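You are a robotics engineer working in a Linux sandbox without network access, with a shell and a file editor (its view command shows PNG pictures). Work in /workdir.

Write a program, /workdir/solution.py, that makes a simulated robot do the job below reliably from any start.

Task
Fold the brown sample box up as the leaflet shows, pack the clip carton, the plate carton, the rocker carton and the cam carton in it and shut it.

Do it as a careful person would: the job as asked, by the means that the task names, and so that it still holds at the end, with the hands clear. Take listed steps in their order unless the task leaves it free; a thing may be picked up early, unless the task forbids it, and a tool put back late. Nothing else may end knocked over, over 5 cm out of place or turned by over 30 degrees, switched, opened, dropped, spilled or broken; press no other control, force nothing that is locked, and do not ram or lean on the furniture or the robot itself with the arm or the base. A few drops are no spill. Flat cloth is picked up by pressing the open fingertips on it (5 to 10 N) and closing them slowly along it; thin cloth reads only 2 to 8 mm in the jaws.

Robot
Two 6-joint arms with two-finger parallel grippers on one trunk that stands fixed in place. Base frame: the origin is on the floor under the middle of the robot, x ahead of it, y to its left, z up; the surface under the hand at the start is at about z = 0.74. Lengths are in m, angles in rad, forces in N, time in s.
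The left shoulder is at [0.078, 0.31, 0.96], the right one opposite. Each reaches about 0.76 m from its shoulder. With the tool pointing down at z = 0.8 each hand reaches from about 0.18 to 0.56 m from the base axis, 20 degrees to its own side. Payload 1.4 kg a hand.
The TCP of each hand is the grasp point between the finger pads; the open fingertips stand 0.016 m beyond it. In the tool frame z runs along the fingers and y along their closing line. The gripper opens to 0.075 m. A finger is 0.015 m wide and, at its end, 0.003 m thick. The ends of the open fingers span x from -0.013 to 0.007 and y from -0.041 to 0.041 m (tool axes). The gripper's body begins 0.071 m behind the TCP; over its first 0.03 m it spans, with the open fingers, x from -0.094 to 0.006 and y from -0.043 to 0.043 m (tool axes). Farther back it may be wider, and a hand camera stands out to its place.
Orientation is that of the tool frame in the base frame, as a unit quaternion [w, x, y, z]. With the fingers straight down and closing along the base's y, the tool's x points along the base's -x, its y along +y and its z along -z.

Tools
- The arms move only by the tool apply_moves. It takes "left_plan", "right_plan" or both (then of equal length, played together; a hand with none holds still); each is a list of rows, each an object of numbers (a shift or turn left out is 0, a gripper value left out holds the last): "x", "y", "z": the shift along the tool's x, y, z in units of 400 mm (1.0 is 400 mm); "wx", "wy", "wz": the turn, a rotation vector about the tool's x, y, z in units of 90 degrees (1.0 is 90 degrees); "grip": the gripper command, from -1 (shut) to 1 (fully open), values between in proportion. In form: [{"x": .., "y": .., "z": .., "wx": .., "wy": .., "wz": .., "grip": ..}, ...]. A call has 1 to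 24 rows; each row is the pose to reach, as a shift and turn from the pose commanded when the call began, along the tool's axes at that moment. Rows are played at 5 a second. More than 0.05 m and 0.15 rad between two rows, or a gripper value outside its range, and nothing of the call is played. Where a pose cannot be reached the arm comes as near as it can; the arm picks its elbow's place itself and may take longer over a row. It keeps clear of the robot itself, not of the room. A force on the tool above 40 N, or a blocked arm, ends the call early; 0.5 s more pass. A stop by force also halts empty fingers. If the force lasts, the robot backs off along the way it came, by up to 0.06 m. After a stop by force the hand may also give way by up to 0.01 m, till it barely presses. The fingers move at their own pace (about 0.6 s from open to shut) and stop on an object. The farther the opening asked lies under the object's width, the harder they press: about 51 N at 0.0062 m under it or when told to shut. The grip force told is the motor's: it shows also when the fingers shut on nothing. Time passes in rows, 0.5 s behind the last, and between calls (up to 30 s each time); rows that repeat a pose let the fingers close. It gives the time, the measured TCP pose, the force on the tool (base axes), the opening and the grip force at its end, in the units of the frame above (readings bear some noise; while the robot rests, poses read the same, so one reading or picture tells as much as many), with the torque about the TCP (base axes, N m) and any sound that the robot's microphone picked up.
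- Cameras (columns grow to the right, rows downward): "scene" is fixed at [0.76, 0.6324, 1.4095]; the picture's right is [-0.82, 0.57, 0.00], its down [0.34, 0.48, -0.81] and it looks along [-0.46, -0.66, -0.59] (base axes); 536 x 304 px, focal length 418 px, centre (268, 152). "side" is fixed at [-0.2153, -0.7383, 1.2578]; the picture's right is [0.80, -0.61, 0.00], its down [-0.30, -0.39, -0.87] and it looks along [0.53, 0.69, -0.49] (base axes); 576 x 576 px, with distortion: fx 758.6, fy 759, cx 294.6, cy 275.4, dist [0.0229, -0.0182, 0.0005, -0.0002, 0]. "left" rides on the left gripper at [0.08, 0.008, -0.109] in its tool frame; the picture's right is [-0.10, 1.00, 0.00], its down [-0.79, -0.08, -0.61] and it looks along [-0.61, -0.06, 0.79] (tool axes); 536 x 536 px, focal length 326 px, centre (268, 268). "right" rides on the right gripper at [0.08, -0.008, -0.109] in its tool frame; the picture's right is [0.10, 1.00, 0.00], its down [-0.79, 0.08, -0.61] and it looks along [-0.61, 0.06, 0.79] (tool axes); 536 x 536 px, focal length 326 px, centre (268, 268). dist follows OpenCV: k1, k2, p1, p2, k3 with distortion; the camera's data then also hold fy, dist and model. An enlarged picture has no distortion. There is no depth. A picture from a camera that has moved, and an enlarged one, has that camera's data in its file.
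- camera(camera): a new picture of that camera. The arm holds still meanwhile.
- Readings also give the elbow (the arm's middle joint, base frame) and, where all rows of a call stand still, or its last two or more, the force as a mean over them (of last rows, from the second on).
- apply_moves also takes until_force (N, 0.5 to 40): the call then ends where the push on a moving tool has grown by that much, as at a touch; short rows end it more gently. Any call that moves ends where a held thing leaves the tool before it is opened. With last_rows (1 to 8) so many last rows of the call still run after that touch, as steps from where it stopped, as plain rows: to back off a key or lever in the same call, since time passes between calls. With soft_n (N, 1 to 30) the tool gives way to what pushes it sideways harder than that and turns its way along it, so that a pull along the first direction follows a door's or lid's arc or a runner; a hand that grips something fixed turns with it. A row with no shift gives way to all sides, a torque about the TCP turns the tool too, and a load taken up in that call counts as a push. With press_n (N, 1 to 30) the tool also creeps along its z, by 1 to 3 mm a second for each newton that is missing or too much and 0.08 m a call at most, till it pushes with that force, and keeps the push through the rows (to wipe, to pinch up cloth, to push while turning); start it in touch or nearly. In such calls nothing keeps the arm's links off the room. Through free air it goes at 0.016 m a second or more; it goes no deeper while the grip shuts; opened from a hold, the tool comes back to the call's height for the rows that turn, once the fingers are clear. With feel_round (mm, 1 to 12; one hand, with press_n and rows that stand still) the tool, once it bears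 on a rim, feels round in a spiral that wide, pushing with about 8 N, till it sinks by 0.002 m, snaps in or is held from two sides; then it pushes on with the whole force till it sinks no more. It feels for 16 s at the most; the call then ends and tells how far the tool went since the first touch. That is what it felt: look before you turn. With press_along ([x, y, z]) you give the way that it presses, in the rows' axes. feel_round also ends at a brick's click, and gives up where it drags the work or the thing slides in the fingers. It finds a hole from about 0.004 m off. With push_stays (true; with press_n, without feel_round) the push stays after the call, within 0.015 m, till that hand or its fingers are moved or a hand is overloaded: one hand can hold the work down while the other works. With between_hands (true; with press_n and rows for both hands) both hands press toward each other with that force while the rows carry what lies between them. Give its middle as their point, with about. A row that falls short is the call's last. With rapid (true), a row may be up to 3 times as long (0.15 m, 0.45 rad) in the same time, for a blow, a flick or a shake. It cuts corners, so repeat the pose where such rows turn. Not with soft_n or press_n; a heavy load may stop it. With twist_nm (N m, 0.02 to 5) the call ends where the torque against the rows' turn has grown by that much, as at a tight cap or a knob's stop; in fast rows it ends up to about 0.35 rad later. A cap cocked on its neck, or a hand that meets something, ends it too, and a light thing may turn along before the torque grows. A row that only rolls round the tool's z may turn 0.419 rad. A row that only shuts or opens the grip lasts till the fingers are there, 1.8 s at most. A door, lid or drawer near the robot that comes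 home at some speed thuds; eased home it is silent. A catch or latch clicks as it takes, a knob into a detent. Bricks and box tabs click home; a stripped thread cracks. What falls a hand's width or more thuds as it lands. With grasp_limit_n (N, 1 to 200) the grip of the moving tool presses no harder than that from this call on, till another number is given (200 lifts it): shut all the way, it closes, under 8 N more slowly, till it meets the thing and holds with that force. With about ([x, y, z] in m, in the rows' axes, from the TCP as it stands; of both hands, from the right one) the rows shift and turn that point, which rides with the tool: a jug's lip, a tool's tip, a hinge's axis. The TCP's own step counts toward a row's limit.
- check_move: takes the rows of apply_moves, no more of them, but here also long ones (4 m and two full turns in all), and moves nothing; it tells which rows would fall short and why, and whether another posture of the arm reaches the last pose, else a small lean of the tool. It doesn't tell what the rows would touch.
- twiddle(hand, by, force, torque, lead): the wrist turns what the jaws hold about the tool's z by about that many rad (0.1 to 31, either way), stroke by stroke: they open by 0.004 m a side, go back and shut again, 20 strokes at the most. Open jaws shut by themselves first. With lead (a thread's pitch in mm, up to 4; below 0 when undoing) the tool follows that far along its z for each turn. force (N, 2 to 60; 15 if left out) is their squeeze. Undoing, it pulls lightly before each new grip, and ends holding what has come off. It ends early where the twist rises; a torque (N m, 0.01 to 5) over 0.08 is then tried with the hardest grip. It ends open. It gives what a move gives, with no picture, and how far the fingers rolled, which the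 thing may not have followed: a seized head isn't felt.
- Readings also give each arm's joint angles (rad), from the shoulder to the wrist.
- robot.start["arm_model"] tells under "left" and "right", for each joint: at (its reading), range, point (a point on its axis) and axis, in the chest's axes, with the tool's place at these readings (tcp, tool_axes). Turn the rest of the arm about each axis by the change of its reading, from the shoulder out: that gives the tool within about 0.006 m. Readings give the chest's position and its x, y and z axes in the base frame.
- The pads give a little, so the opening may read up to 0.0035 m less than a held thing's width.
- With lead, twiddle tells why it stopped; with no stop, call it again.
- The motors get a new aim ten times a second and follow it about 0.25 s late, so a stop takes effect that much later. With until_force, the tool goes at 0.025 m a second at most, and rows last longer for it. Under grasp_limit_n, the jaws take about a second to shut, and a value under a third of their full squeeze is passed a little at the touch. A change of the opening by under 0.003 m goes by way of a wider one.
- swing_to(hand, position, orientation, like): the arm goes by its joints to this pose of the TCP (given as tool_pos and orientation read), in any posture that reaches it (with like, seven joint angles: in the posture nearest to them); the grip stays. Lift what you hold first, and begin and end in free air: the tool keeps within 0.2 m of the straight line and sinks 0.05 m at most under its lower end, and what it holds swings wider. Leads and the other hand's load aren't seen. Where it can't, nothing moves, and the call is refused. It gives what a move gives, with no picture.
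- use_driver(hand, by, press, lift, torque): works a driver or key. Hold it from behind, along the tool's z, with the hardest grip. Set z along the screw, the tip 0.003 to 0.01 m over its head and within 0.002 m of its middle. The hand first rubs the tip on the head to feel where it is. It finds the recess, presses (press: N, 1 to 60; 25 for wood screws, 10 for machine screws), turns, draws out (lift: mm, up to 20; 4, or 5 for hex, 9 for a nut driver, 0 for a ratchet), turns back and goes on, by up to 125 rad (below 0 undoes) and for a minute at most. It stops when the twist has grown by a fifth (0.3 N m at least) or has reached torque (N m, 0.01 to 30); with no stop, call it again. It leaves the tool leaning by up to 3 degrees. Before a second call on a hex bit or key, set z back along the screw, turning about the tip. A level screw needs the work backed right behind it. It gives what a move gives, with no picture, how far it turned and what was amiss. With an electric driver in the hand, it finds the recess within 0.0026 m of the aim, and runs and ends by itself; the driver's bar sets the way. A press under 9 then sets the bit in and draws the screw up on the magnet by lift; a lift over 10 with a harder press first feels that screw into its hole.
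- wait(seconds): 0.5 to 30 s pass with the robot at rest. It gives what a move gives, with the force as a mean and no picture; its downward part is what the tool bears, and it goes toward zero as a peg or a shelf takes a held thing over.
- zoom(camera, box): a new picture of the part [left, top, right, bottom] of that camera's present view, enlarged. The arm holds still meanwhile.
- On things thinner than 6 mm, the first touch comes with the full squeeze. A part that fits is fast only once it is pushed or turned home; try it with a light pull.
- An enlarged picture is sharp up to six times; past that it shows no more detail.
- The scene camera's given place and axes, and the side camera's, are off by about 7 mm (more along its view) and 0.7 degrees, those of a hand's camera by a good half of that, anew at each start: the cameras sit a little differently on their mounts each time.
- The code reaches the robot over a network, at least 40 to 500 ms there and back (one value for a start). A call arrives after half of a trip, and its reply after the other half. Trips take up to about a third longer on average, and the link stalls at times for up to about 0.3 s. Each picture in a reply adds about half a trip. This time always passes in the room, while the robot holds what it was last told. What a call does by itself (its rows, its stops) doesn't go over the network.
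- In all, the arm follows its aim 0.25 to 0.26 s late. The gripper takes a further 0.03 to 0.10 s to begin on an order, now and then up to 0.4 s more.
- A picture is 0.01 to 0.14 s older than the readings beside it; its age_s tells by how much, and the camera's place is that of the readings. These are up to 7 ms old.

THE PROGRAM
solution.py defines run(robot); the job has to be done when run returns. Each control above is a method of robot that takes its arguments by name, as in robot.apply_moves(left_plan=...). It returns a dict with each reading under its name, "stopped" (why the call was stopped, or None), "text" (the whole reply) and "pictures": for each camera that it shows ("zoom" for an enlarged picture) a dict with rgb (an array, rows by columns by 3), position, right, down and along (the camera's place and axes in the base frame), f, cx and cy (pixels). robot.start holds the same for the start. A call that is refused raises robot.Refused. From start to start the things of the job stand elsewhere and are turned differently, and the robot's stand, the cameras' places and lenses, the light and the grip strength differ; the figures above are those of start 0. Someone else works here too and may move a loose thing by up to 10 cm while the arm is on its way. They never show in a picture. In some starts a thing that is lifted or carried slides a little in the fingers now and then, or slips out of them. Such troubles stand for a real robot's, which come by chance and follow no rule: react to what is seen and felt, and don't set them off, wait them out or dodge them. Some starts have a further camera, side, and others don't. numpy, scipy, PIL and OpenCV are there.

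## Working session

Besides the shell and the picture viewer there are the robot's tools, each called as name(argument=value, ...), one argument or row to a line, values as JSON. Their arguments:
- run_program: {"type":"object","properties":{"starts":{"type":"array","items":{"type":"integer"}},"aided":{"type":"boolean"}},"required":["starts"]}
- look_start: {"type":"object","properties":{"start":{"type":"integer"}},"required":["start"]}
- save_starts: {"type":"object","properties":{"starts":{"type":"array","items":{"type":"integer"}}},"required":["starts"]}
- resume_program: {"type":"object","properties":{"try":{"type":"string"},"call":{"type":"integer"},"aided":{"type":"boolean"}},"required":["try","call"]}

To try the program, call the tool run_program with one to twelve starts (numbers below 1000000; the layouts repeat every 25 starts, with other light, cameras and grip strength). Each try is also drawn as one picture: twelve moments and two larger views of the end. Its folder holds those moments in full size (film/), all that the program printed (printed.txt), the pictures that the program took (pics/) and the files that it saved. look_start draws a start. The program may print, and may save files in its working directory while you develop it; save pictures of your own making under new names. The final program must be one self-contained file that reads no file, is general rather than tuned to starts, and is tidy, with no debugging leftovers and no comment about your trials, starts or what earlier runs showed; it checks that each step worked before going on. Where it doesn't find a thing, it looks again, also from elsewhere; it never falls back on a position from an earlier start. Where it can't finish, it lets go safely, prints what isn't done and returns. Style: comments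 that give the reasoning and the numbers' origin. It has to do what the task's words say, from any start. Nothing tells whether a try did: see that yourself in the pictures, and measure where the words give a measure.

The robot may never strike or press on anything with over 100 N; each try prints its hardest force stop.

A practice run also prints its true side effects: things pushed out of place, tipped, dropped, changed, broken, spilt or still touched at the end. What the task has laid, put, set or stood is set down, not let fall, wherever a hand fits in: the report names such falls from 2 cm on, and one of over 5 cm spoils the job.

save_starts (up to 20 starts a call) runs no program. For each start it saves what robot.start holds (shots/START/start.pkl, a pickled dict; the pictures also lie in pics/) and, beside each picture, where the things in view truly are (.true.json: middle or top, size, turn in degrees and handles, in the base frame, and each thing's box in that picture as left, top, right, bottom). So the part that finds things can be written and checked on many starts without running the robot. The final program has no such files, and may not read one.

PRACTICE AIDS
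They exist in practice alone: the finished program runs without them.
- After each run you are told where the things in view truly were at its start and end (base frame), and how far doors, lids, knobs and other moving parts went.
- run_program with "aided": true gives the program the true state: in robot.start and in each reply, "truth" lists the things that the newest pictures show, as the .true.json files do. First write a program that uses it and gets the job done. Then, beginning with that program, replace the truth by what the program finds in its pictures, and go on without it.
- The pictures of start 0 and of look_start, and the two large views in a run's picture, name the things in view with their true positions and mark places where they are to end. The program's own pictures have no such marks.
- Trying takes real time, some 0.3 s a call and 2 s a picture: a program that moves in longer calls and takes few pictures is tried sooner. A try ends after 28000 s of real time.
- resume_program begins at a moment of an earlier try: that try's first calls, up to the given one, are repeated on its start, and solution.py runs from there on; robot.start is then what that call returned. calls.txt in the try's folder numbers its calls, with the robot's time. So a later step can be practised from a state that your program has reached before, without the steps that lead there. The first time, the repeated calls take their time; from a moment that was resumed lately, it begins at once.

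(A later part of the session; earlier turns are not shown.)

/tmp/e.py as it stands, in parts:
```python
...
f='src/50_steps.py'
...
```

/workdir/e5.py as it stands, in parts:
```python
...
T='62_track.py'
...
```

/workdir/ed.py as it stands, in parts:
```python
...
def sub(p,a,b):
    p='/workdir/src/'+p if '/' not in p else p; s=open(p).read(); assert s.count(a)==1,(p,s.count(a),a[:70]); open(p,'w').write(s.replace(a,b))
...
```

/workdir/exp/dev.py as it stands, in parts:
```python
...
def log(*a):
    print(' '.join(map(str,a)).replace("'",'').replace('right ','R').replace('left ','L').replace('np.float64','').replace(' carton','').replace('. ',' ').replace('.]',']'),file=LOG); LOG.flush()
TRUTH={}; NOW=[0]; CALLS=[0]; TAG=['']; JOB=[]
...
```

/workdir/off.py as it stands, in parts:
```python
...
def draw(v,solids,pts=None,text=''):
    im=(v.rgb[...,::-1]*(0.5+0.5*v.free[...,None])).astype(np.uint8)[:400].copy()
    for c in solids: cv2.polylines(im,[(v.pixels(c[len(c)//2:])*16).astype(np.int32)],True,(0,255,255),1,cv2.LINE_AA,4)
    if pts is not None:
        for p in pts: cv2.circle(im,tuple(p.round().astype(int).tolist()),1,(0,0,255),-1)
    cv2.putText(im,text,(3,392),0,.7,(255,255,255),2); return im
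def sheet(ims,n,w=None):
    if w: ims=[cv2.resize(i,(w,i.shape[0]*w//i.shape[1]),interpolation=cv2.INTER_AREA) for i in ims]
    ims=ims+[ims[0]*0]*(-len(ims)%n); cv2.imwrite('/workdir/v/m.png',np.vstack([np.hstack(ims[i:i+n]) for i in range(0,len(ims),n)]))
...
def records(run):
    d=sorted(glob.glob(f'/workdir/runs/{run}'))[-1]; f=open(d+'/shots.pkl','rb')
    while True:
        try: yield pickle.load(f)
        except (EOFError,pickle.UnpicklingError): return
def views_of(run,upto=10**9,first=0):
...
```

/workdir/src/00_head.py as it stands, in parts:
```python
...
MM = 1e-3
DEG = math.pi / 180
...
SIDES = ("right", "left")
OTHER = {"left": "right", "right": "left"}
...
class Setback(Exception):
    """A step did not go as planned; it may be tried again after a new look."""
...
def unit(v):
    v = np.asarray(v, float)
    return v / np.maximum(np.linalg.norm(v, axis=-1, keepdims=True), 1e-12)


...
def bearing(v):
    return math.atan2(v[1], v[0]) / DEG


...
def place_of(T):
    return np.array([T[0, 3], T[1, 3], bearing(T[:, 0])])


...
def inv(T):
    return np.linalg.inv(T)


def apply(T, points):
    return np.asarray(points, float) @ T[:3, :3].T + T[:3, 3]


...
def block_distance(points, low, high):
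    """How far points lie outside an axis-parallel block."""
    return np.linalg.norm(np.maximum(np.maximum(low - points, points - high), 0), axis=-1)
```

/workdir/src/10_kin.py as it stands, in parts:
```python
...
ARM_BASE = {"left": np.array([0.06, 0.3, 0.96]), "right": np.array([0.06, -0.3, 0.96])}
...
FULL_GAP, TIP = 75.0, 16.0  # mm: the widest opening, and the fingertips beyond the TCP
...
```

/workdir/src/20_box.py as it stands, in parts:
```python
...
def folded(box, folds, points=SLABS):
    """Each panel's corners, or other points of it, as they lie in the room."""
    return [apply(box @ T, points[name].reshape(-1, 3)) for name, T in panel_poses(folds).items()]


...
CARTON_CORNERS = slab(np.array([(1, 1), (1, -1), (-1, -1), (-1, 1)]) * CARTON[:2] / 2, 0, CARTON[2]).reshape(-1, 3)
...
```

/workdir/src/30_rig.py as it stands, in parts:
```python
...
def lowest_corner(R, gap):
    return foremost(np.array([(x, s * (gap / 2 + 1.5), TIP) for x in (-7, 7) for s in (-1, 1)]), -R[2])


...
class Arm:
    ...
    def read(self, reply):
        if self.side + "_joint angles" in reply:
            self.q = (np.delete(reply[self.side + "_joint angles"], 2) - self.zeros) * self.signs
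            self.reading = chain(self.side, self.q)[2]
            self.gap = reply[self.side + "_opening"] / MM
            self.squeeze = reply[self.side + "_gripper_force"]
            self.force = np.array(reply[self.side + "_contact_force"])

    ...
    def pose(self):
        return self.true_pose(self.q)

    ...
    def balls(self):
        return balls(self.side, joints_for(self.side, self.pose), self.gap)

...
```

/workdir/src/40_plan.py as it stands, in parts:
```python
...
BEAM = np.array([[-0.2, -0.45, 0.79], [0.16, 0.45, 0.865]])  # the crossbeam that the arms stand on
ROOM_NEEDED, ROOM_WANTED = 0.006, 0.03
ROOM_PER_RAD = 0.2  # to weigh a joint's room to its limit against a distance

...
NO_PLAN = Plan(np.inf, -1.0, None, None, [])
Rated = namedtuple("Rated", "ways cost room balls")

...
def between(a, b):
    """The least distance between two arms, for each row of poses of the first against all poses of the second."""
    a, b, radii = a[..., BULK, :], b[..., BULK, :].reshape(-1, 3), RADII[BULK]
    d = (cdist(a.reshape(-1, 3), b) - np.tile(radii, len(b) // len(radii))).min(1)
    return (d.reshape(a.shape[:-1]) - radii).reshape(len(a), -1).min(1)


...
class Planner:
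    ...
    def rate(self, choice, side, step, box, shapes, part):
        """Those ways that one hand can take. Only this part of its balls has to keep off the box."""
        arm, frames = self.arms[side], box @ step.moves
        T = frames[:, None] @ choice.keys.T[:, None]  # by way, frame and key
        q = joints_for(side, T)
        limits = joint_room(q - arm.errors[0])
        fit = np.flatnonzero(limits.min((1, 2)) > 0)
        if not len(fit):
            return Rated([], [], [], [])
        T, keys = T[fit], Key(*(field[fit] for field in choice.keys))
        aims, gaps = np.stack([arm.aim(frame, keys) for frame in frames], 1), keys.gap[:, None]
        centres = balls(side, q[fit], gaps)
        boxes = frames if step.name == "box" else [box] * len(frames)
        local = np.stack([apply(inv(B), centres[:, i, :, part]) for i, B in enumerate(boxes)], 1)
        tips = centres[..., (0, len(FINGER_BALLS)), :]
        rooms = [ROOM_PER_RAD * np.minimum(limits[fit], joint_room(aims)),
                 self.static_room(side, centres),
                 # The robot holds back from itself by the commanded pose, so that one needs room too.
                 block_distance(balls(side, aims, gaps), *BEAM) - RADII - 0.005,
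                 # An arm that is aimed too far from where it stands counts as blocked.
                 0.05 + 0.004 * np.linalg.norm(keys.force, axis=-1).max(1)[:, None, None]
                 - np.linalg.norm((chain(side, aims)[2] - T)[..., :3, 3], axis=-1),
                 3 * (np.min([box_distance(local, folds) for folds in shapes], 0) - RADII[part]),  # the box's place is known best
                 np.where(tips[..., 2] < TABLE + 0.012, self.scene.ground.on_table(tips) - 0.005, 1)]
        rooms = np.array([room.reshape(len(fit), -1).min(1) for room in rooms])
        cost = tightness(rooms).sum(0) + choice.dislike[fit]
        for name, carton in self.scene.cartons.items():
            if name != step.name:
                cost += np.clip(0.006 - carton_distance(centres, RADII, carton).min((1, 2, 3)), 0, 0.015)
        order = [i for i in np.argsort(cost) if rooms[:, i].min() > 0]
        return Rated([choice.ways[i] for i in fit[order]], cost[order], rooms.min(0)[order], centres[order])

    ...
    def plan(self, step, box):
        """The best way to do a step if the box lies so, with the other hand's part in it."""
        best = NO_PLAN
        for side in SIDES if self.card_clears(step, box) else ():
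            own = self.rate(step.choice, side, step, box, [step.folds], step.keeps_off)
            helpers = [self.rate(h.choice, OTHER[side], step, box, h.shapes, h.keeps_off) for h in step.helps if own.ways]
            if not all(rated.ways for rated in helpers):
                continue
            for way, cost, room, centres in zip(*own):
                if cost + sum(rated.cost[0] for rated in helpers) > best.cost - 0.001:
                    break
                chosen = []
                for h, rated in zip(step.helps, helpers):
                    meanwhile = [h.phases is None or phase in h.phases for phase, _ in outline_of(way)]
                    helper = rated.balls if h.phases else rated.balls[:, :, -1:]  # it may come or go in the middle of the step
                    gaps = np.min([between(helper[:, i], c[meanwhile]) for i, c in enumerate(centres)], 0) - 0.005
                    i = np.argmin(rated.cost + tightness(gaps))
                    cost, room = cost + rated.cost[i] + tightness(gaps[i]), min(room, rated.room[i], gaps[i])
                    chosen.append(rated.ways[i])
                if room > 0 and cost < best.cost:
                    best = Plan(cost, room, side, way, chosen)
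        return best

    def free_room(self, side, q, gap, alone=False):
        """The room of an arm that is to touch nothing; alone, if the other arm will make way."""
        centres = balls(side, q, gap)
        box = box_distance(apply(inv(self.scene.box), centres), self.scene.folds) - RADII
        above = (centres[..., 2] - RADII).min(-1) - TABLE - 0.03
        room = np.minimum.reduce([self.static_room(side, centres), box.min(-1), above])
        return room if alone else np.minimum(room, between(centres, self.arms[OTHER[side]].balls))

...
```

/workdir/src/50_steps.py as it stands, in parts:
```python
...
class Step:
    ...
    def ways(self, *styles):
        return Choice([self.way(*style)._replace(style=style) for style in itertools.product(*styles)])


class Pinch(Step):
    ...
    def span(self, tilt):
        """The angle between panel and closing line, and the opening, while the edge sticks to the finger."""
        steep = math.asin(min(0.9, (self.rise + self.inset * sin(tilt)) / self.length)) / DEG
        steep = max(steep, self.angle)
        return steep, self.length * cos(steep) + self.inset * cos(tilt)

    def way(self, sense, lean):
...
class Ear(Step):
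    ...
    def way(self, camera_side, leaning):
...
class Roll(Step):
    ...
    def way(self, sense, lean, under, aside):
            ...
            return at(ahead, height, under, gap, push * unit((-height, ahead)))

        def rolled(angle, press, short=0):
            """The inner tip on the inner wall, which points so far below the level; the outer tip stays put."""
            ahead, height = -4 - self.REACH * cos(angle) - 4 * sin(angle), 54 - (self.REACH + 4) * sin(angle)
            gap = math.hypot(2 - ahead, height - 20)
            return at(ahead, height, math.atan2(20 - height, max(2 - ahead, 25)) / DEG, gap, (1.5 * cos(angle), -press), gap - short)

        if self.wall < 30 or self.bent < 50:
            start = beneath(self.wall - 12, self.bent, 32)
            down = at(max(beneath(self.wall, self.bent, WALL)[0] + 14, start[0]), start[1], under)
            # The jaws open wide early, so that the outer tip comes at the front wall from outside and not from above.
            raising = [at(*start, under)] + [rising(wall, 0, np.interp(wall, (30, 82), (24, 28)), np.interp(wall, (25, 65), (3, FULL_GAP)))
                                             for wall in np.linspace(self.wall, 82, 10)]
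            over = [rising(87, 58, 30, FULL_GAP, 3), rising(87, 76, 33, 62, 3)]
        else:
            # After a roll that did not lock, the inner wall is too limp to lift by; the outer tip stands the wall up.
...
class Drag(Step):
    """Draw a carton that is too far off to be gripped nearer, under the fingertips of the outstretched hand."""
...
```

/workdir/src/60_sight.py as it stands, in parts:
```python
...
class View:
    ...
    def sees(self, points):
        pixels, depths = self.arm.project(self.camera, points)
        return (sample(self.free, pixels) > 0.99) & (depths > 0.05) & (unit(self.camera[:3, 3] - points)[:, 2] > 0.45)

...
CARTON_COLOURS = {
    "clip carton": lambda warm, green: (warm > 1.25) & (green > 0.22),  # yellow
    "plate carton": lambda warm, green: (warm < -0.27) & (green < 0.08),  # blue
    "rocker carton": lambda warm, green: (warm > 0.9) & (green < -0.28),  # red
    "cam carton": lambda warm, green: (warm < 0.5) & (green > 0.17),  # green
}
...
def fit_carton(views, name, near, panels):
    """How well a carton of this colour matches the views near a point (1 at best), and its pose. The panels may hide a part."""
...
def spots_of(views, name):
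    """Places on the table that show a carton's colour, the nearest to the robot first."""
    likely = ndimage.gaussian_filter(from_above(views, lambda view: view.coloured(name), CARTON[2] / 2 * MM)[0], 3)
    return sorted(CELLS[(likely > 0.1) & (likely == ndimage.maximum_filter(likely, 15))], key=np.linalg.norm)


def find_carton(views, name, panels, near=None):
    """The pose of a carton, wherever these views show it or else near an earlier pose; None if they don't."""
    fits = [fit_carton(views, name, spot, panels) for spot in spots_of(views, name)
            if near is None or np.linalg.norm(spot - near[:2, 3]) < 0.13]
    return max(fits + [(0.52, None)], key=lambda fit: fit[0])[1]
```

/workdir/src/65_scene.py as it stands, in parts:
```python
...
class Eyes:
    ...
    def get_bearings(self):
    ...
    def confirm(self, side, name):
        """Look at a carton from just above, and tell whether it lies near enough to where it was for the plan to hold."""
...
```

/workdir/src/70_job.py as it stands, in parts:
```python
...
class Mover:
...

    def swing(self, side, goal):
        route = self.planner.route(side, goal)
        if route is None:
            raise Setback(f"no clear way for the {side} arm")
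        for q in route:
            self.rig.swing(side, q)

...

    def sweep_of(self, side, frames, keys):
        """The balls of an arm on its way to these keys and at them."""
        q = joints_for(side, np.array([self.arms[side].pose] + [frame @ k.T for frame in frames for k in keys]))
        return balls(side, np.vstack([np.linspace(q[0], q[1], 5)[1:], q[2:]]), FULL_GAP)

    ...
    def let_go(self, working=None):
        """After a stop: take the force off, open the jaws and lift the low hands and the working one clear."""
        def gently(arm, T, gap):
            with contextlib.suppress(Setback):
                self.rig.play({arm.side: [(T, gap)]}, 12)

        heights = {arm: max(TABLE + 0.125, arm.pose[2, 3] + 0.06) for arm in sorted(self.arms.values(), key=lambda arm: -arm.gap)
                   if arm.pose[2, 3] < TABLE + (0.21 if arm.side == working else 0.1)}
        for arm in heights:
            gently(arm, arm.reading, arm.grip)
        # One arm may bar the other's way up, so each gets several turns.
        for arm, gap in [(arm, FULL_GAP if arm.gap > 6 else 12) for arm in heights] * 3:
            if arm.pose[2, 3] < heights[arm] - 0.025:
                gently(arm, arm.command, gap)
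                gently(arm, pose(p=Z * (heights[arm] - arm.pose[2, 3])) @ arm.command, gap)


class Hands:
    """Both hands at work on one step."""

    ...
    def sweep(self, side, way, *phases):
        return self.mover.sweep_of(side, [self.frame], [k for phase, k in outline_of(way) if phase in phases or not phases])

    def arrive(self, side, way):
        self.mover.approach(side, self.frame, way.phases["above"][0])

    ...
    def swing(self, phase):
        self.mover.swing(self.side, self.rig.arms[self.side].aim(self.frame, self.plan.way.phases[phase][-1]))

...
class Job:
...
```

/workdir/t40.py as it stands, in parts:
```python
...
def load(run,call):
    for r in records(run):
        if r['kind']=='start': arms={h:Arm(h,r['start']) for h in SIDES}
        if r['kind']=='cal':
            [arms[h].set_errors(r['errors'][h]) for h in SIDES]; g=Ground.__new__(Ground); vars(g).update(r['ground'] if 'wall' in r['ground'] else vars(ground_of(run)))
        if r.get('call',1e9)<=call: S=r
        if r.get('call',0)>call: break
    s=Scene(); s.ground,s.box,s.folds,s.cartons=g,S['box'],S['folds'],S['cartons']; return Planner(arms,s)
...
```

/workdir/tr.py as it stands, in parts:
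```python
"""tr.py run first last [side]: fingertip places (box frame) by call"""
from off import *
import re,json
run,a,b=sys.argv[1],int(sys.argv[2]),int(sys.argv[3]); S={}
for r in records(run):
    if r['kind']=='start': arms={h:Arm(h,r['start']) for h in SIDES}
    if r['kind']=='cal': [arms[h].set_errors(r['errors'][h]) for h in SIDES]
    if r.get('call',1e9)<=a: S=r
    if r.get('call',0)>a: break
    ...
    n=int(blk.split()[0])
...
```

View /workdir/runs/070_start178/film/11_1542s.png

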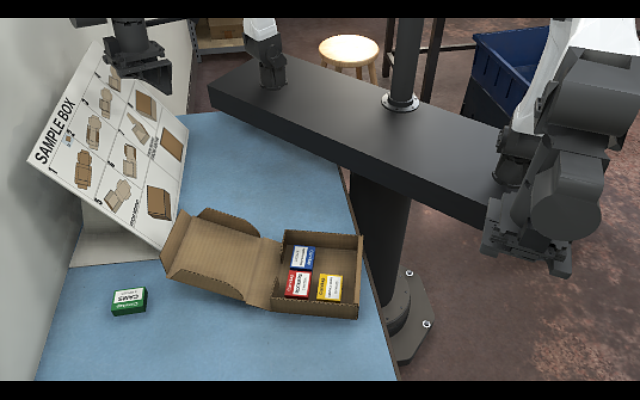

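```bash
cd /workdir && sed -n 41,70p off.py | cut -c1-220; sed -n 28,100p src/60_sight.py; python3 tr.py 070_start196 864 871 left | cut -c1-120;  python3 tr.py 070_start196 889 897 left | cut -c1-120
```

```text
def upright(im,text='',k=2):
    im=im[50*k:220*k,60*k:300*k][::-1,::-1].copy(); cv2.putText(im,text,(3,18),0,.6,(0,255,255),2); return im
def records(run):
    d=sorted(glob.glob(f'/workdir/runs/{run}'))[-1]; f=open(d+'/shots.pkl','rb')
    while True:
        try: yield pickle.load(f)
        except (EOFError,pickle.UnpicklingError): return
def views_of(run,upto=10**9,first=0):
    for r in records(run):
        if r['kind']=='start': arms={h:Arm(h,r['start']) for h in SIDES}
        if r['kind']=='cal': [arms[h].set_errors(r['errors'][h]) for h in SIDES]; cal=r; break
    V=[]
    for r in records(run):
        if r['kind']=='cal' and upto is None: break
        if r['kind']=='shot' and r['call']>=first:
            if upto and r['call']>upto: break
            for h,a in arms.items(): a.q,a.gap=r['read'][h]; a.reading=chain(h,a.q)[2]
            v=View(arms[r['cam']],arms[OTHER[r['cam']]],r['pic']); v.rgb=r['pic']['rgb']; v.r=r; V.append(v)
    return arms,V,cal
def ground_of(run):
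    arms,V,cal=views_of(run,None)
    return Ground(V,cal['box'],folded(cal['box'],FLAT)+[apply(c,1.4*CARTON_CORNERS) for c in cal['cartons'].values()])
class View:
    """A picture from a hand's camera, with the joint angles at which it was taken."""

    def __init__(self, arm, other, picture):
        self.arm, self.q, self.camera = arm, arm.q, arm.camera_pose(arm.q)
        red, green, blue = cv2.split(np.log(cv2.GaussianBlur(picture["rgb"].astype(np.float32), (0, 0), 0.8) + 6))
        colours = np.array([red - blue, green - (red + blue) / 2, (red + green + blue) / 3])
        palm = np.median(colours[:, 440:500, 150:400], axis=(1, 2))
        table = np.abs(colours[0] - palm[0] + 0.42) < 0.2
        reference = np.median(colours[:, table], axis=1) if table.sum() > 5000 else palm + (-GREY, 0.04, 1)
        self.warm, self.green, self.light = colours - reference[:, None, None].astype(np.float32)
        self.free = self.unhidden(other)
        card = ramp(self.warm, 0.5, 0.65) * ramp(self.warm, 1.5, 1.3) * ramp(abs(self.green - 0.04), 0.12, 0.08)
        self.card = (2 * card - 1) * self.free
        self.table = (abs(self.warm) < 0.17) & (abs(self.green) < 0.07) & (self.light > -0.9)
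        self.label = (self.warm > 0.15) & (self.warm < 0.6) & (abs(self.green + 0.03) < 0.15)

    def ridges(self):
        """How sharply the light changes: above 0 at a cut edge of the card, which shows its dark flutes."""
        steepness = np.sqrt(cv2.GaussianBlur(np.square(np.gradient(self.light)).sum(0), (0, 0), 1.8))
        return (1.5 * np.tanh((steepness / 0.08) ** 1.5 / 1.5) - 0.4) * cv2.erode(self.free, np.ones((5, 5)))

    def coloured(self, carton):
        return CARTON_COLOURS[carton](self.warm, self.green) & (self.free > 0)

    def hulls(self):
        return {carton: hulls_of(self.coloured(carton)) for carton in CARTON_COLOURS}

    def past(self, plates, point):
        """1 where neither the robot nor any of these plates stands before a point's surroundings."""
        ends = np.array([self.camera[:3, 3], point])
        before = [corners for corners in plates if np.prod((ends - corners[0]) @ (corners[len(corners) // 2] - corners[0])) < 0]
        return self.free * (1 - self.silhouette(before))

    def sees(self, points):
        pixels, depths = self.arm.project(self.camera, points)
        return (sample(self.free, pixels) > 0.99) & (depths > 0.05) & (unit(self.camera[:3, 3] - points)[:, 2] > 0.45)

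    def pixels(self, points):
        return self.arm.project(self.camera, points)[0]

    def unhidden(self, other):
        """1 where the robot doesn't hide the table."""
        free, own = np.ones(self.warm.shape, np.uint8), self.arm.balls
        free[PALM_ROW:] = 0
        ring = np.array([heading(angle)[:2] for angle in range(0, 360, 30)])
        blots = [(own[finger], RADII[finger] + 0.004) for finger in np.arange(FINGERS.stop).reshape(2, -1)]
        blots += [(centre[None], radius + 0.015) for centre, radius in [*zip(other.balls, RADII), *zip(own[-6:], RADII[-6:])]]
        for centres, radii in blots:
            pixels, depths = self.arm.project(self.camera, centres)
            if depths.min() > 0.03:
                fill(free, (pixels[:, None] + (self.arm.focal * radii / depths)[:, None, None] * ring).reshape(-1, 2), 0)
        beam = np.array(list(itertools.product(*np.linspace(*BEAM, 12).T)))
        pixels, depths = self.arm.project(self.camera, beam)
        if depths.max() > 0.03:
            fill(free, pixels[depths > 0.03], 0)
        return free

    def silhouette(self, solids, fine=1):
        """A mask of some convex solids, with so many cells to a pixel."""
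        mask = np.zeros(np.multiply(self.free.shape, fine), np.uint8)
        for corners in solids:
            fill(mask, (self.pixels(corners) + 0.5) * fine - 0.5)
        return mask

    def covered(self, evidence, solids):
        """The sum of some evidence over what these solids would cover."""
        return sum_over(self.silhouette(solids), evidence)

    def offset(self, solids, reach):
        """By how many pixels, up to reach, the card lies off these solids."""
865 swing l [129 267 69] g4 sq0 F[3 0 0]
867 apply l [133 266 40] g4 sq0 F[0 1 0]
868 apply l [126 266 16] g4 sq0 F[-3 0 8]
869 apply l [-32 265 -1] g4 sq0 F[ 7 -1 1]
870 apply l [-121 267 -1] g4 sq0 F[ 4 -1 2]
871 apply l [-121 268 -2] g4 sq0 F[-9 -2 14]
890 swing l [132 271 72] g5 sq0 F[2 0 0]
892 apply l [133 266 38] g5 sq0 F[-2 0 0]
893 apply l [130 266 16] g4 sq0 F[-3 -1 5]
894 apply l [-13 219 -1] g4 sq0 F[4 3 3]
895 apply l [-67 199 0] g4 sq0 F[4 3 3]
896 apply l [-66 196 -2] g5 sq0 F[-8 7 15]
897 apply l [-65 196 -2] g5 sq0 F[-12 8 18]
```

```bash
cd /workdir && for r in runs/06[0-9]* runs/070*; do awk -v r=${r#runs/} '/^box/{b=$0} /^#/{p=0} /^#.*Drag/{p=1; printf "%s %s",r,$0} p&&/REPLAN|SETBACK/{printf " %s",substr($0,1,32)} p&&/=>/{print " "$2}' $r/log.txt 2>/dev/null; done | grep -v REPLAN | cut -c1-150; grep -h '^box' runs/068_start129/log.txt runs/070_start179/log.txt | cut -c1-150
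```

```text
068_start129 #830 Drag clip r16 cam 142 lean 60>-141 x262 | to 540,-185,-7 536,-183,-12
069_start151 #645 Drag cam r49 cam -90 lean 0>-180 x23 | to 395,-29,0 387,-23,0
069_start151 #726 Drag rocker l33 cam 57 lean 35>143 x272 | to 510,130,122 520,128,-57
069_start152 #648 Drag plate r58 cam 90 lean 0>-180 x-31 | to 340,-143,19 345,-136,17
069_start156 #706 Drag rocker r28 cam -90 lean 0>-180 x-44 | to 440,-15,19 426,-14,19
069_start159 #798 Drag cam r39 cam -135 lean 0>-180 x24 | to 403,-56,13 398,-52,13
069_start159 #811 Drag plate l25 cam -102 lean 35>156 x355 | to 510,130,-33 511,120,-31
069_start166 #776 Drag rocker l18 cam -98 lean 48>176 x202 | to 465,85,-17 660,-31,-12
069_start166 #798 Drag rocker l18 cam -97 lean 48>176 x202 | to 465,85,-12 661,-31,-23
070_start178 #757 Drag clip l12 cam -165 lean 35>109 x134 | to 510,175,136 498,174,129
070_start179 #716 Drag clip r0 cam 135 lean 55>-138 x322 | to 525,-125,-8 526,-132,-12
070_start180 #720 Drag rocker l14 cam 141 lean 55>-132 x160 | to 540,160,45 542,170,45
070_start185 #820 Drag plate l11 cam -75 lean 55>-150 x366 | to 510,175,138 504,176,-46
070_start189 #811 Drag rocker r15 cam -99 lean 35>175 x219 | to 480,130,17 487,123,-178
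070_start196 #845 Drag rocker l11 cam -112 lean 55>173 x133 | to 480,130,27   SETBACK approach the rocker is 694,22,33
070_start196 #864 Drag rocker l15 cam -64 lean 48>-136 x120 | to 480,130,28   SETBACK approach stopped in ro 691,21,34
070_start196 #889 Drag rocker l17 cam -115 lean 48>172 x120 | to 480,40,27   SETBACK approach stopped in ro 667,41,46
box 409,-86,-25 {clip: 743,-41,-11, plate: 606,14,131, rocker: 613,-89,158, cam: 656,160,-27}
box 410,-87,-24 {clip: 746,-41,-12, plate: 606,14,130, rocker: 615,-86,-23, cam: 657,162,-22}
```

```bash
cd /workdir && cat > t61.py <<'E'
from off import *
run=sys.argv[1]; steps=[r for r in records(run) if r['kind']=='step' and r['name'] in CARTON_COLOURS and r['call'] in map(int,sys.argv[2:])]
arms,V,cal=views_of(run,first=steps[0]['call']); ims=[]
for s in steps:
    v=next(v for v in V if v.r['call']>s['call']); n=s['name']; c=s['cartons'][n]; P=folded(s['box'],s['folds'])
    fits=[fit_carton([v],n,sp,P) for sp in spots_of([v],n)]; sc,T=max(fits+[(-9,None)],key=lambda f:f[0])
    print(s['call'],n,len(fits),round(sc,2),T is not None and place_of(T),place_of(c),v.sees(apply(c,CARTON_CORNERS)).mean(),np.round(v.r['truth'][n]['centre'],3),round(v.r['truth'][n]['yaw']))
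    ims.append(draw(v,[apply(c,CARTON_CORNERS)],text=str(s['call'])))
sheet(ims,3,400)
E
python3 t61.py 070_start196 776 791 845 864 889 928
```

```text
776 cam carton 1 0.0 False [0.518 0.226 2.25 ] 0.875 [0.509 0.224 0.75 ] -179
791 cam carton 1 0.0 False [ 0.518  0.229 -9.   ] 1.0 [0.509 0.224 0.75 ] -179
845 rocker carton 1 0.0 False [ 0.697  0.023 27.   ] 1.0 [0.68 0.02 0.75] -153
864 rocker carton 1 0.91 [ 0.68   0.019 27.   ] [ 0.679  0.021 27.75 ] 1.0 [0.68 0.02 0.75] -153
889 rocker carton 1 0.92 [ 0.679  0.017 27.75 ] [ 0.678  0.022 27.   ] 1.0 [0.68 0.02 0.75] -152
928 rocker carton 1 -0.06 [  0.424   0.034 160.5  ] [ 0.413  0.043 -8.25 ] 1.0 [0.404 0.035 0.761] 180
```

View /workdir/v/m.png

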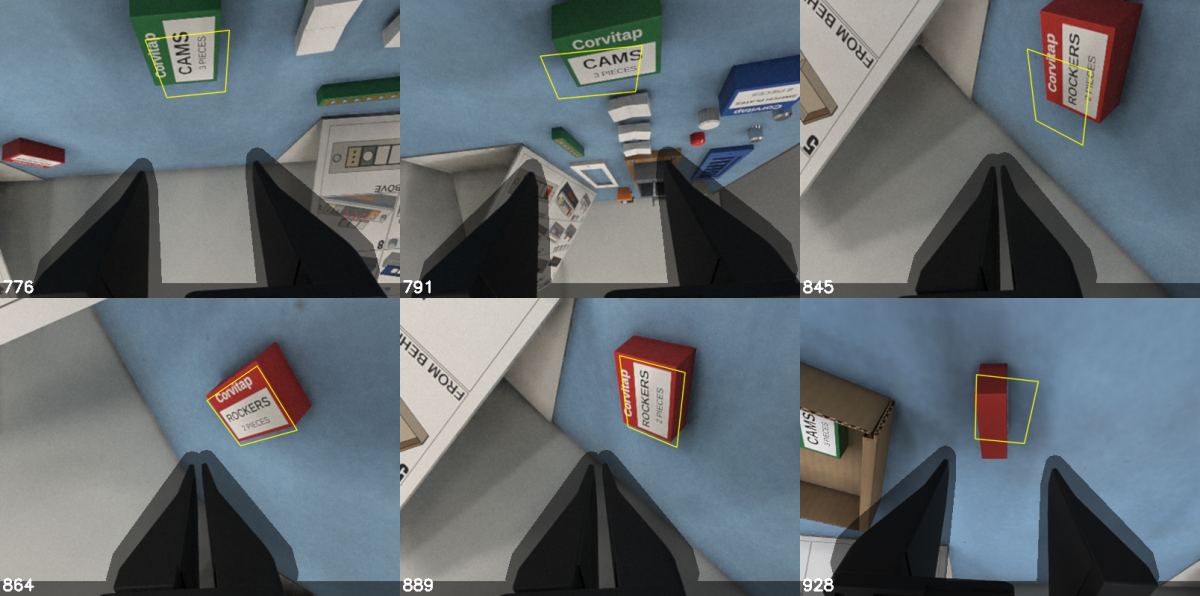

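```bash
cd /workdir && cat > t62.py <<'E'
from t40 import *
import re,json
for a in sys.argv[1:]:
    run,call=a.split(':'); call=int(call); P=load(run,call); s=[r for r in records(run) if r['kind']=='step' and r['call']==call][0]
    hd=[l for l in open(f'runs/{run}/log.txt') if l.startswith(f'#{call} ')][0]; side='left' if hd.split()[3][0]=='l' else 'right'; print(run,hd.strip(),place_of(s['cartons'][s['name']]))
    c=s['cartons'][s['name']][:3,3]; arm=P.arms[side]
    for blk in re.split(r'\n(?=\d+ [a-z_]+ )',open(f'runs/{run}/texts.txt').read()):
        if call<int(blk.split()[0])<=call+9 and 'apply' in blk.split()[1]:
            arm.read({l.split(':')[0]:json.loads(l.split(':')[1]) for l in blk.split('\n') if l.startswith(('left_','right_'))}); T=arm.pose
            tip=(apply(T,lowest_corner(T[:3,:3],4)*MM)-c)/MM
            if tip[2]<35: print('   ',blk.split()[0],tip.round(),'lean',round(math.acos(-T[2,2])/DEG),round(bearing(-T[:,2])),'F',arm.force.round(),'q',arm.q.round(2))
E
python3 t62.py 069_start166:776 069_start166:798 070_start196:864 070_start196:889 070_start185:820 070_start180:720 070_start179:716 070_start189:811 069_start159:811 | cut -c1-130; cat exp/dev.py >/dev/null; grep -h "rocker" runs/069_start166/printed.txt | head -5
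```

```text
069_start166 #776 Drag rocker l18 cam -98 lean 48>176 x202 | to 465,85,-17 [  0.658  -0.034 -17.25 ]
    780 [-3.  3. 24.] lean 48 139 F [-0.  0.  7.] q [-0.39  1.35  0.76  0.23  0.22 -1.26]
    781 [-147.   88.    3.] lean 45 139 F [ 4. -1.  0.] q [-0.34  0.84  1.92 -0.33  0.25 -1.21]
    782 [-208.  129.    2.] lean 44 139 F [ 2. -2.  0.] q [-0.28  0.69  2.25 -0.49  0.27 -1.17]
    783 [-208.  127.    0.] lean 42 137 F [-6.  4.  7.] q [-0.29  0.7   2.22 -0.43  0.28 -1.17]
    784 [-200.  126.    1.] lean 41 135 F [-7.  6. 12.] q [-0.28  0.71  2.16 -0.36  0.31 -1.17]
    785 [-194.  125.    0.] lean 41 135 F [-7.  5.  8.] q [-0.28  0.73  2.12 -0.34  0.31 -1.17]
069_start166 #798 Drag rocker l18 cam -97 lean 48>176 x202 | to 465,85,-12 [  0.66   -0.031 -12.   ]
    802 [-4.  3. 30.] lean 48 140 F [-8.  4.  1.] q [-0.39  1.35  0.74  0.26  0.22 -1.26]
    803 [-3.  2. 24.] lean 48 140 F [-3.  1.  4.] q [-0.39  1.36  0.75  0.23  0.22 -1.26]
    804 [-147.   88.    2.] lean 45 139 F [ 2. -1.  0.] q [-0.33  0.84  1.92 -0.34  0.25 -1.21]
    805 [-212.  126.    2.] lean 44 139 F [ 2. -2.  1.] q [-0.29  0.69  2.26 -0.5   0.27 -1.18]
    806 [-210.  124.    1.] lean 42 137 F [-6.  4.  8.] q [-0.29  0.7   2.21 -0.43  0.28 -1.18]
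    807 [-202.  123.    0.] lean 41 136 F [-4.  3.  9.] q [-0.28  0.72  2.15 -0.36  0.3  -1.18]
070_start196 #864 Drag rocker l15 cam -64 lean 48>-136 x120 | to 480,130,28 [ 0.679  0.021 27.75 ]
    868 [-4. -3. 12.] lean 47 -164 F [-3.  2.  8.] q [-0.52  1.22  0.95  0.26 -0.58 -1.77]
    869 [-144.   72.   -6.] lean 44 -162 F [ 6. -4.  1.] q [-0.53  0.77  1.93 -0.19 -0.58 -1.77]
    870 [-222.  117.   -5.] lean 43 -161 F [ 4. -3.  2.] q [-0.53  0.57  2.34 -0.38 -0.58 -1.77]
    871 [-222.  117.   -6.] lean 41 -158 F [-9.  2. 14.] q [-0.54  0.57  2.28 -0.27 -0.59 -1.75]
    872 [-221.  117.   -7.] lean 40 -153 F [-18.   3.  26.] q [-0.55  0.59  2.2  -0.12 -0.62 -1.74]
    873 [-220.  117.   -4.] lean 40 -148 F [-1. -2.  4.] q [-0.56  0.6   2.12  0.01 -0.65 -1.72]
070_start196 #889 Drag rocker l17 cam -115 lean 48>172 x120 | to 480,40,27 [ 0.678  0.022 27.   ]
    892 [ 0. -4. 34.] lean 48 144 F [-2.  1.  0.] q [-0.33  1.23  0.89  0.15  0.19 -0.97]
    893 [-3. -1. 12.] lean 47 144 F [-3.  1.  5.] q [-0.33  1.27  0.87  0.14  0.19 -0.97]
    894 [-151.   25.   -5.] lean 43 146 F [5. 0. 3.] q [-0.39  0.81  1.88 -0.36  0.1  -1.02]
    895 [-208.   33.   -5.] lean 43 146 F [5. 1. 3.] q [-0.44  0.69  2.15 -0.5   0.07 -1.04]
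    896 [-208.   30.   -5.] lean 40 146 F [-4. 10. 15.] q [-0.44  0.69  2.11 -0.42  0.07 -1.04]
    897 [-207.   30.   -5.] lean 38 147 F [-7. 13. 18.] q [-0.45  0.69  2.06 -0.33  0.05 -1.05]
    898 [-205.   32.   -4.] lean 38 148 F [ 1. -1.  0.] q [-0.45  0.69  2.06 -0.31  0.03 -1.04]
070_start185 #820 Drag plate l11 cam -75 lean 55>-150 x366 | to 510,175,138 [  0.696   0.069 138.   ]
    824 [-5. -3. 35.] lean 55 -151 F [-5.  3.  1.] q [-0.5   1.22  0.94  0.29 -0.79 -1.93]
    825 [-8. -1. 19.] lean 55 -150 F [ 5. -2.  6.] q [-0.5   1.24  0.96  0.26 -0.79 -1.93]
    826 [-150.   82.   15.] lean 54 -149 F [ 3. -2.  7.] q [-0.5   0.74  2.02 -0.28 -0.8  -1.92]
    827 [-196.  109.   14.] lean 54 -149 F [ 2. -3.  6.] q [-0.49  0.64  2.28 -0.43 -0.79 -1.92]
    828 [-196.  109.   14.] lean 54 -148 F [-2. -0.  9.] q [-0.49  0.64  2.26 -0.4  -0.8  -1.92]
    829 [-197.  108.   13.] lean 54 -147 F [-2.  2. 10.] q [-0.5   0.64  2.25 -0.37 -0.81 -1.93]
070_start180 #720 Drag rocker l14 cam 141 lean 55>-132 x160 | to 540,160,45 [ 0.705  0.218 45.   ]
    724 [-3.  6. 34.] lean 55 -153 F [-7.  2.  3.] q [-0.35  1.33  0.81  0.2  -0.67  1.  ]
    725 [-7.  4. 12.] lean 54 -154 F [-3.  2.  9.] q [-0.35  1.37  0.8   0.2  -0.65  1.  ]
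    726 [-148.  -48.   16.] lean 54 -154 F [3. 1. 9.] q [-0.56  0.97  1.63 -0.11 -0.79  0.8 ]
    727 [-169.  -55.   17.] lean 55 -154 F [4. 2. 8.] q [-0.6   0.94  1.71 -0.12 -0.82  0.76]
    728 [-172.  -56.   18.] lean 55 -155 F [ 5. -2.  7.] q [-0.6   0.93  1.72 -0.13 -0.81  0.76]
    729 [-171.  -54.   18.] lean 54 -154 F [-4.  2. 11.] q [-0.6   0.93  1.71 -0.11 -0.82  0.75]
070_start179 #716 Drag clip r0 cam 135 lean 55>-138 x322 | to 525,-125,-8 [ 0.745 -0.04  -8.25 ]
    722 [ 4.  5. 28.] lean 56 -159 F [1. 2. 4.] q [ 0.28  1.64  0.27  0.26 -0.1   1.51]
    723 [-142.  -56.   22.] lean 55 -159 F [4. 2. 4.] q [ 0.24  0.92  1.84 -0.58 -0.12  1.5 ]
    724 [-212.  -84.   19.] lean 55 -159 F [2. 2. 5.] q [ 0.21  0.78  2.21 -0.8  -0.14  1.49]
    725 [-215.  -82.   20.] lean 55 -159 F [ 2. -0.  3.] q [ 0.22  0.78  2.22 -0.81 -0.14  1.49]
070_start189 #811 Drag rocker r15 cam -99 lean 35>175 x219 | to 480,130,17 [ 0.633 -0.031 17.25 ]
    814 [ 2.  3. 35.] lean 35 -166 F [-6. -5.  1.] q [ 0.57  1.18  0.89  0.45  0.21 -1.2 ]
    815 [-7.  1. 11.] lean 33 -167 F [2. 0. 8.] q [ 0.58  1.2   0.92  0.43  0.2  -1.19]
    816 [-119.  115.   12.] lean 33 -166 F [-1. -4.  8.] q [ 0.87  1.17  0.96  0.49  0.34 -0.93]
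    817 [-163.  162.   12.] lean 33 -167 F [-2. -9.  9.] q [ 0.99  1.25  0.79  0.62  0.4  -0.83]
    818 [-161.  161.   13.] lean 34 -168 F [2. 4. 9.] q [ 0.99  1.25  0.8   0.61  0.41 -0.83]
069_start159 #811 Drag plate l25 cam -102 lean 35>156 x355 | to 510,130,-33 [  0.706   0.144 -33.   ]
    814 [-4. -0. 35.] lean 35 167 F [-5.  1.  2.] q [-0.15  1.18  0.96  0.36  0.1  -1.81]
    815 [-3.  2. 24.] lean 35 166 F [-1.  0.  4.] q [-0.15  1.2   0.97  0.33  0.1  -1.81]
    816 [-155.  -10.   22.] lean 35 166 F [ 3. -0.  4.] q [-0.24  0.73  1.95 -0.18  0.06 -1.88]
    817 [-196.  -15.   22.] lean 36 166 F [3. 1. 4.] q [-0.28  0.64  2.14 -0.29  0.04 -1.92]
    818 [-200.  -13.   23.] lean 36 166 F [ 2. -1.  3.] q [-0.28  0.63  2.16 -0.3   0.04 -1.92]
    819 [-200.  -14.   22.] lean 36 166 F [-2.  3.  4.] q [-0.28  0.63  2.16 -0.3   0.03 -1.92]
Not done: the clip carton is not packed; the rocker carton is not packed; the lid is not folded home
```

```bash
cd /workdir && cp -r src old/src_v8 && cat > e_tmp.py <<'E'
from ed import *
sub('src/60_sight.py','''    fits = [fit_carton(views, name, spot, panels) for spot in spots_of(views, name)
            if near is None or np.linalg.norm(spot - near[:2, 3]) < 0.13]
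''','''    spots = spots_of(views, name)
    if near is not None:
        spots = [near[:2, 3]] + [spot for spot in spots if np.linalg.norm(spot - near[:2, 3]) < 0.13]
    fits = [fit_carton(views, name, spot, panels) for spot in spots]
''')
sub('src/50_steps.py','if self.wall < 30 or self.bent < 50:','if self.wall < 30 or self.bent < 80:')
sub('src/40_plan.py','"ways cost room balls")','"ways cost room balls aimed")')
sub('src/40_plan.py','return Rated([], [], [], [])','return Rated([], [], [], [], [])')
sub('src/40_plan.py','centres = balls(side, q[fit], gaps)\n','centres, aimed = balls(side, q[fit], gaps), balls(side, aims, gaps)\n')
sub('src/40_plan.py','block_distance(balls(side, aims, gaps), *BEAM)','block_distance(aimed, *BEAM)')
sub('src/40_plan.py','rooms.min(0)[order], centres[order])','rooms.min(0)[order], centres[order], aimed[order])')
sub('src/40_plan.py','for way, cost, room, centres in zip(*own):','for way, cost, room, centres, aimed in zip(*own):')
span('src/40_plan.py','                    helper = rated.balls if h.phases','                    i = np.argmin(rated.cost','''                    keys = slice(None if h.phases else -1, None)  # it may come or go in the middle of the step
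                    gaps = np.min([between(theirs[:, i, keys], c[meanwhile]) - margin
                                   for ours, theirs, margin in ((centres, rated.balls, 0.003), (aimed, rated.aimed, SELF_MARGIN))
                                   for i, c in enumerate(ours)], 0)
''')
sub('src/40_plan.py','ROOM_PER_RAD = 0.2','SELF_MARGIN = 0.01  # about what the robot keeps between the commanded poses of its arms\nROOM_PER_RAD = 0.2')
span('src/70_job.py','    def swing(self, side, goal):','    def sweep_of','''    def swing(self, side, *goals):
        """Take an arm to the first of these postures that it has a clear way to."""
        route = next(filter(None, (self.planner.route(side, goal) for goal in goals)), None)
        if route is None:
            raise Setback(f"no clear way for the {side} arm")
        for q in route:
            self.rig.swing(side, q)

    def make_room(self, side, needed):
        """Take an arm aside if it is near these balls of the other one."""
        if between(self.arms[side].balls[None], needed)[0] < 0.04:
            rests = self.planner.rests(side)
            room = np.minimum(between(balls(side, rests, FULL_GAP), needed) - 0.03,
                              self.planner.free_room(side, rests, FULL_GAP))
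            self.swing(side, *rests[np.argsort(-np.minimum(room, 0.03), kind="stable")[:3]])

''')
sub('src/70_job.py','''(heights[arm] - arm.pose[2, 3])) @ arm.command, gap)
''','''(heights[arm] - arm.pose[2, 3])) @ arm.command, gap)
        for side in SIDES:
            with contextlib.suppress(Setback):
                self.make_room(side, self.arms[OTHER[side]].balls)
''')
E
python3 e_tmp.py && cat ed.py && cat > exp/drag.py <<'E'
def drag_work(self):
    self.eyes.get_bearings(); s=self.scene
    def reach(n): return min((np.linalg.norm((s.cartons[n][:3,3]-b)[:2]),side) for side,b in ARM_BASE.items())
    names=sorted(s.cartons,key=reach)[::-1]
    for name,leans,press,cams in [(names[0],(48,55,60),9,(65,85,105)),(names[0],(55,60),9,(-65,-85,-105)),(names[0],(35,48),9,(-65,-85,-105,65,85,105)),(names[1],(48,),9,(65,85,105)),(names[1],(20,),9,(0,30,-30)),(names[2],(48,),9,(65,85,105)),(names[3],(20,),9,(65,85,105))]:
        c=s.cartons[name]; r,side=reach(name); spot=c[:3,3]+0.014*unit((ARM_BASE[side]-c[:3,3])*(1,1,0))
        step=Drag(s.folds,name,inv(s.box)@c,apply(inv(s.box),spot),s.box); step.choice=step.ways(SIDES,(-12,0,12),cams,leans,(press,7))
        plan=self.planner.plan(step,s.box)
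        if plan.room<0: log('none',name,leans); continue
        try:
            h=Hands(self.mover,self.eyes,step,plan); self.mover.make_room(OTHER[plan.side],h.sweep(plan.side,plan.way)); h.arrive(plan.side,plan.way); self.eyes.confirm(plan.side,name); a=np.array(TRUTH[name]['centre'])
            step.run(h); self.eyes.confirm(plan.side,name); b=np.array(TRUTH[name]['centre'])
            log('DRAG',name,round(r,3),plan.side,plan.way.style,'moved',round(np.linalg.norm(b-a)/MM,1))
        except Setback as e: log('SB',e); self.mover.let_go()
Job.work=drag_work; Job.finish=lambda self:None
E
./mk.sh src/*.py exp/dev.py exp/drag.py
```

```text
"""small edit helpers"""
def sub(p,a,b):
    p='/workdir/src/'+p if '/' not in p else p; s=open(p).read(); assert s.count(a)==1,(p,s.count(a),a[:70]); open(p,'w').write(s.replace(a,b))
def span(p,a,z,b):
    """replace from a up to (not including) z; z=None: to the end"""
    p='/workdir/src/'+p if '/' not in p else p; s=open(p).read(); assert s.count(a)==1,(p,s.count(a),a[:70]); i=s.index(a); j=len(s) if z is None else s.index(z,i+1); open(p,'w').write(s[:i]+b+s[j:])
```

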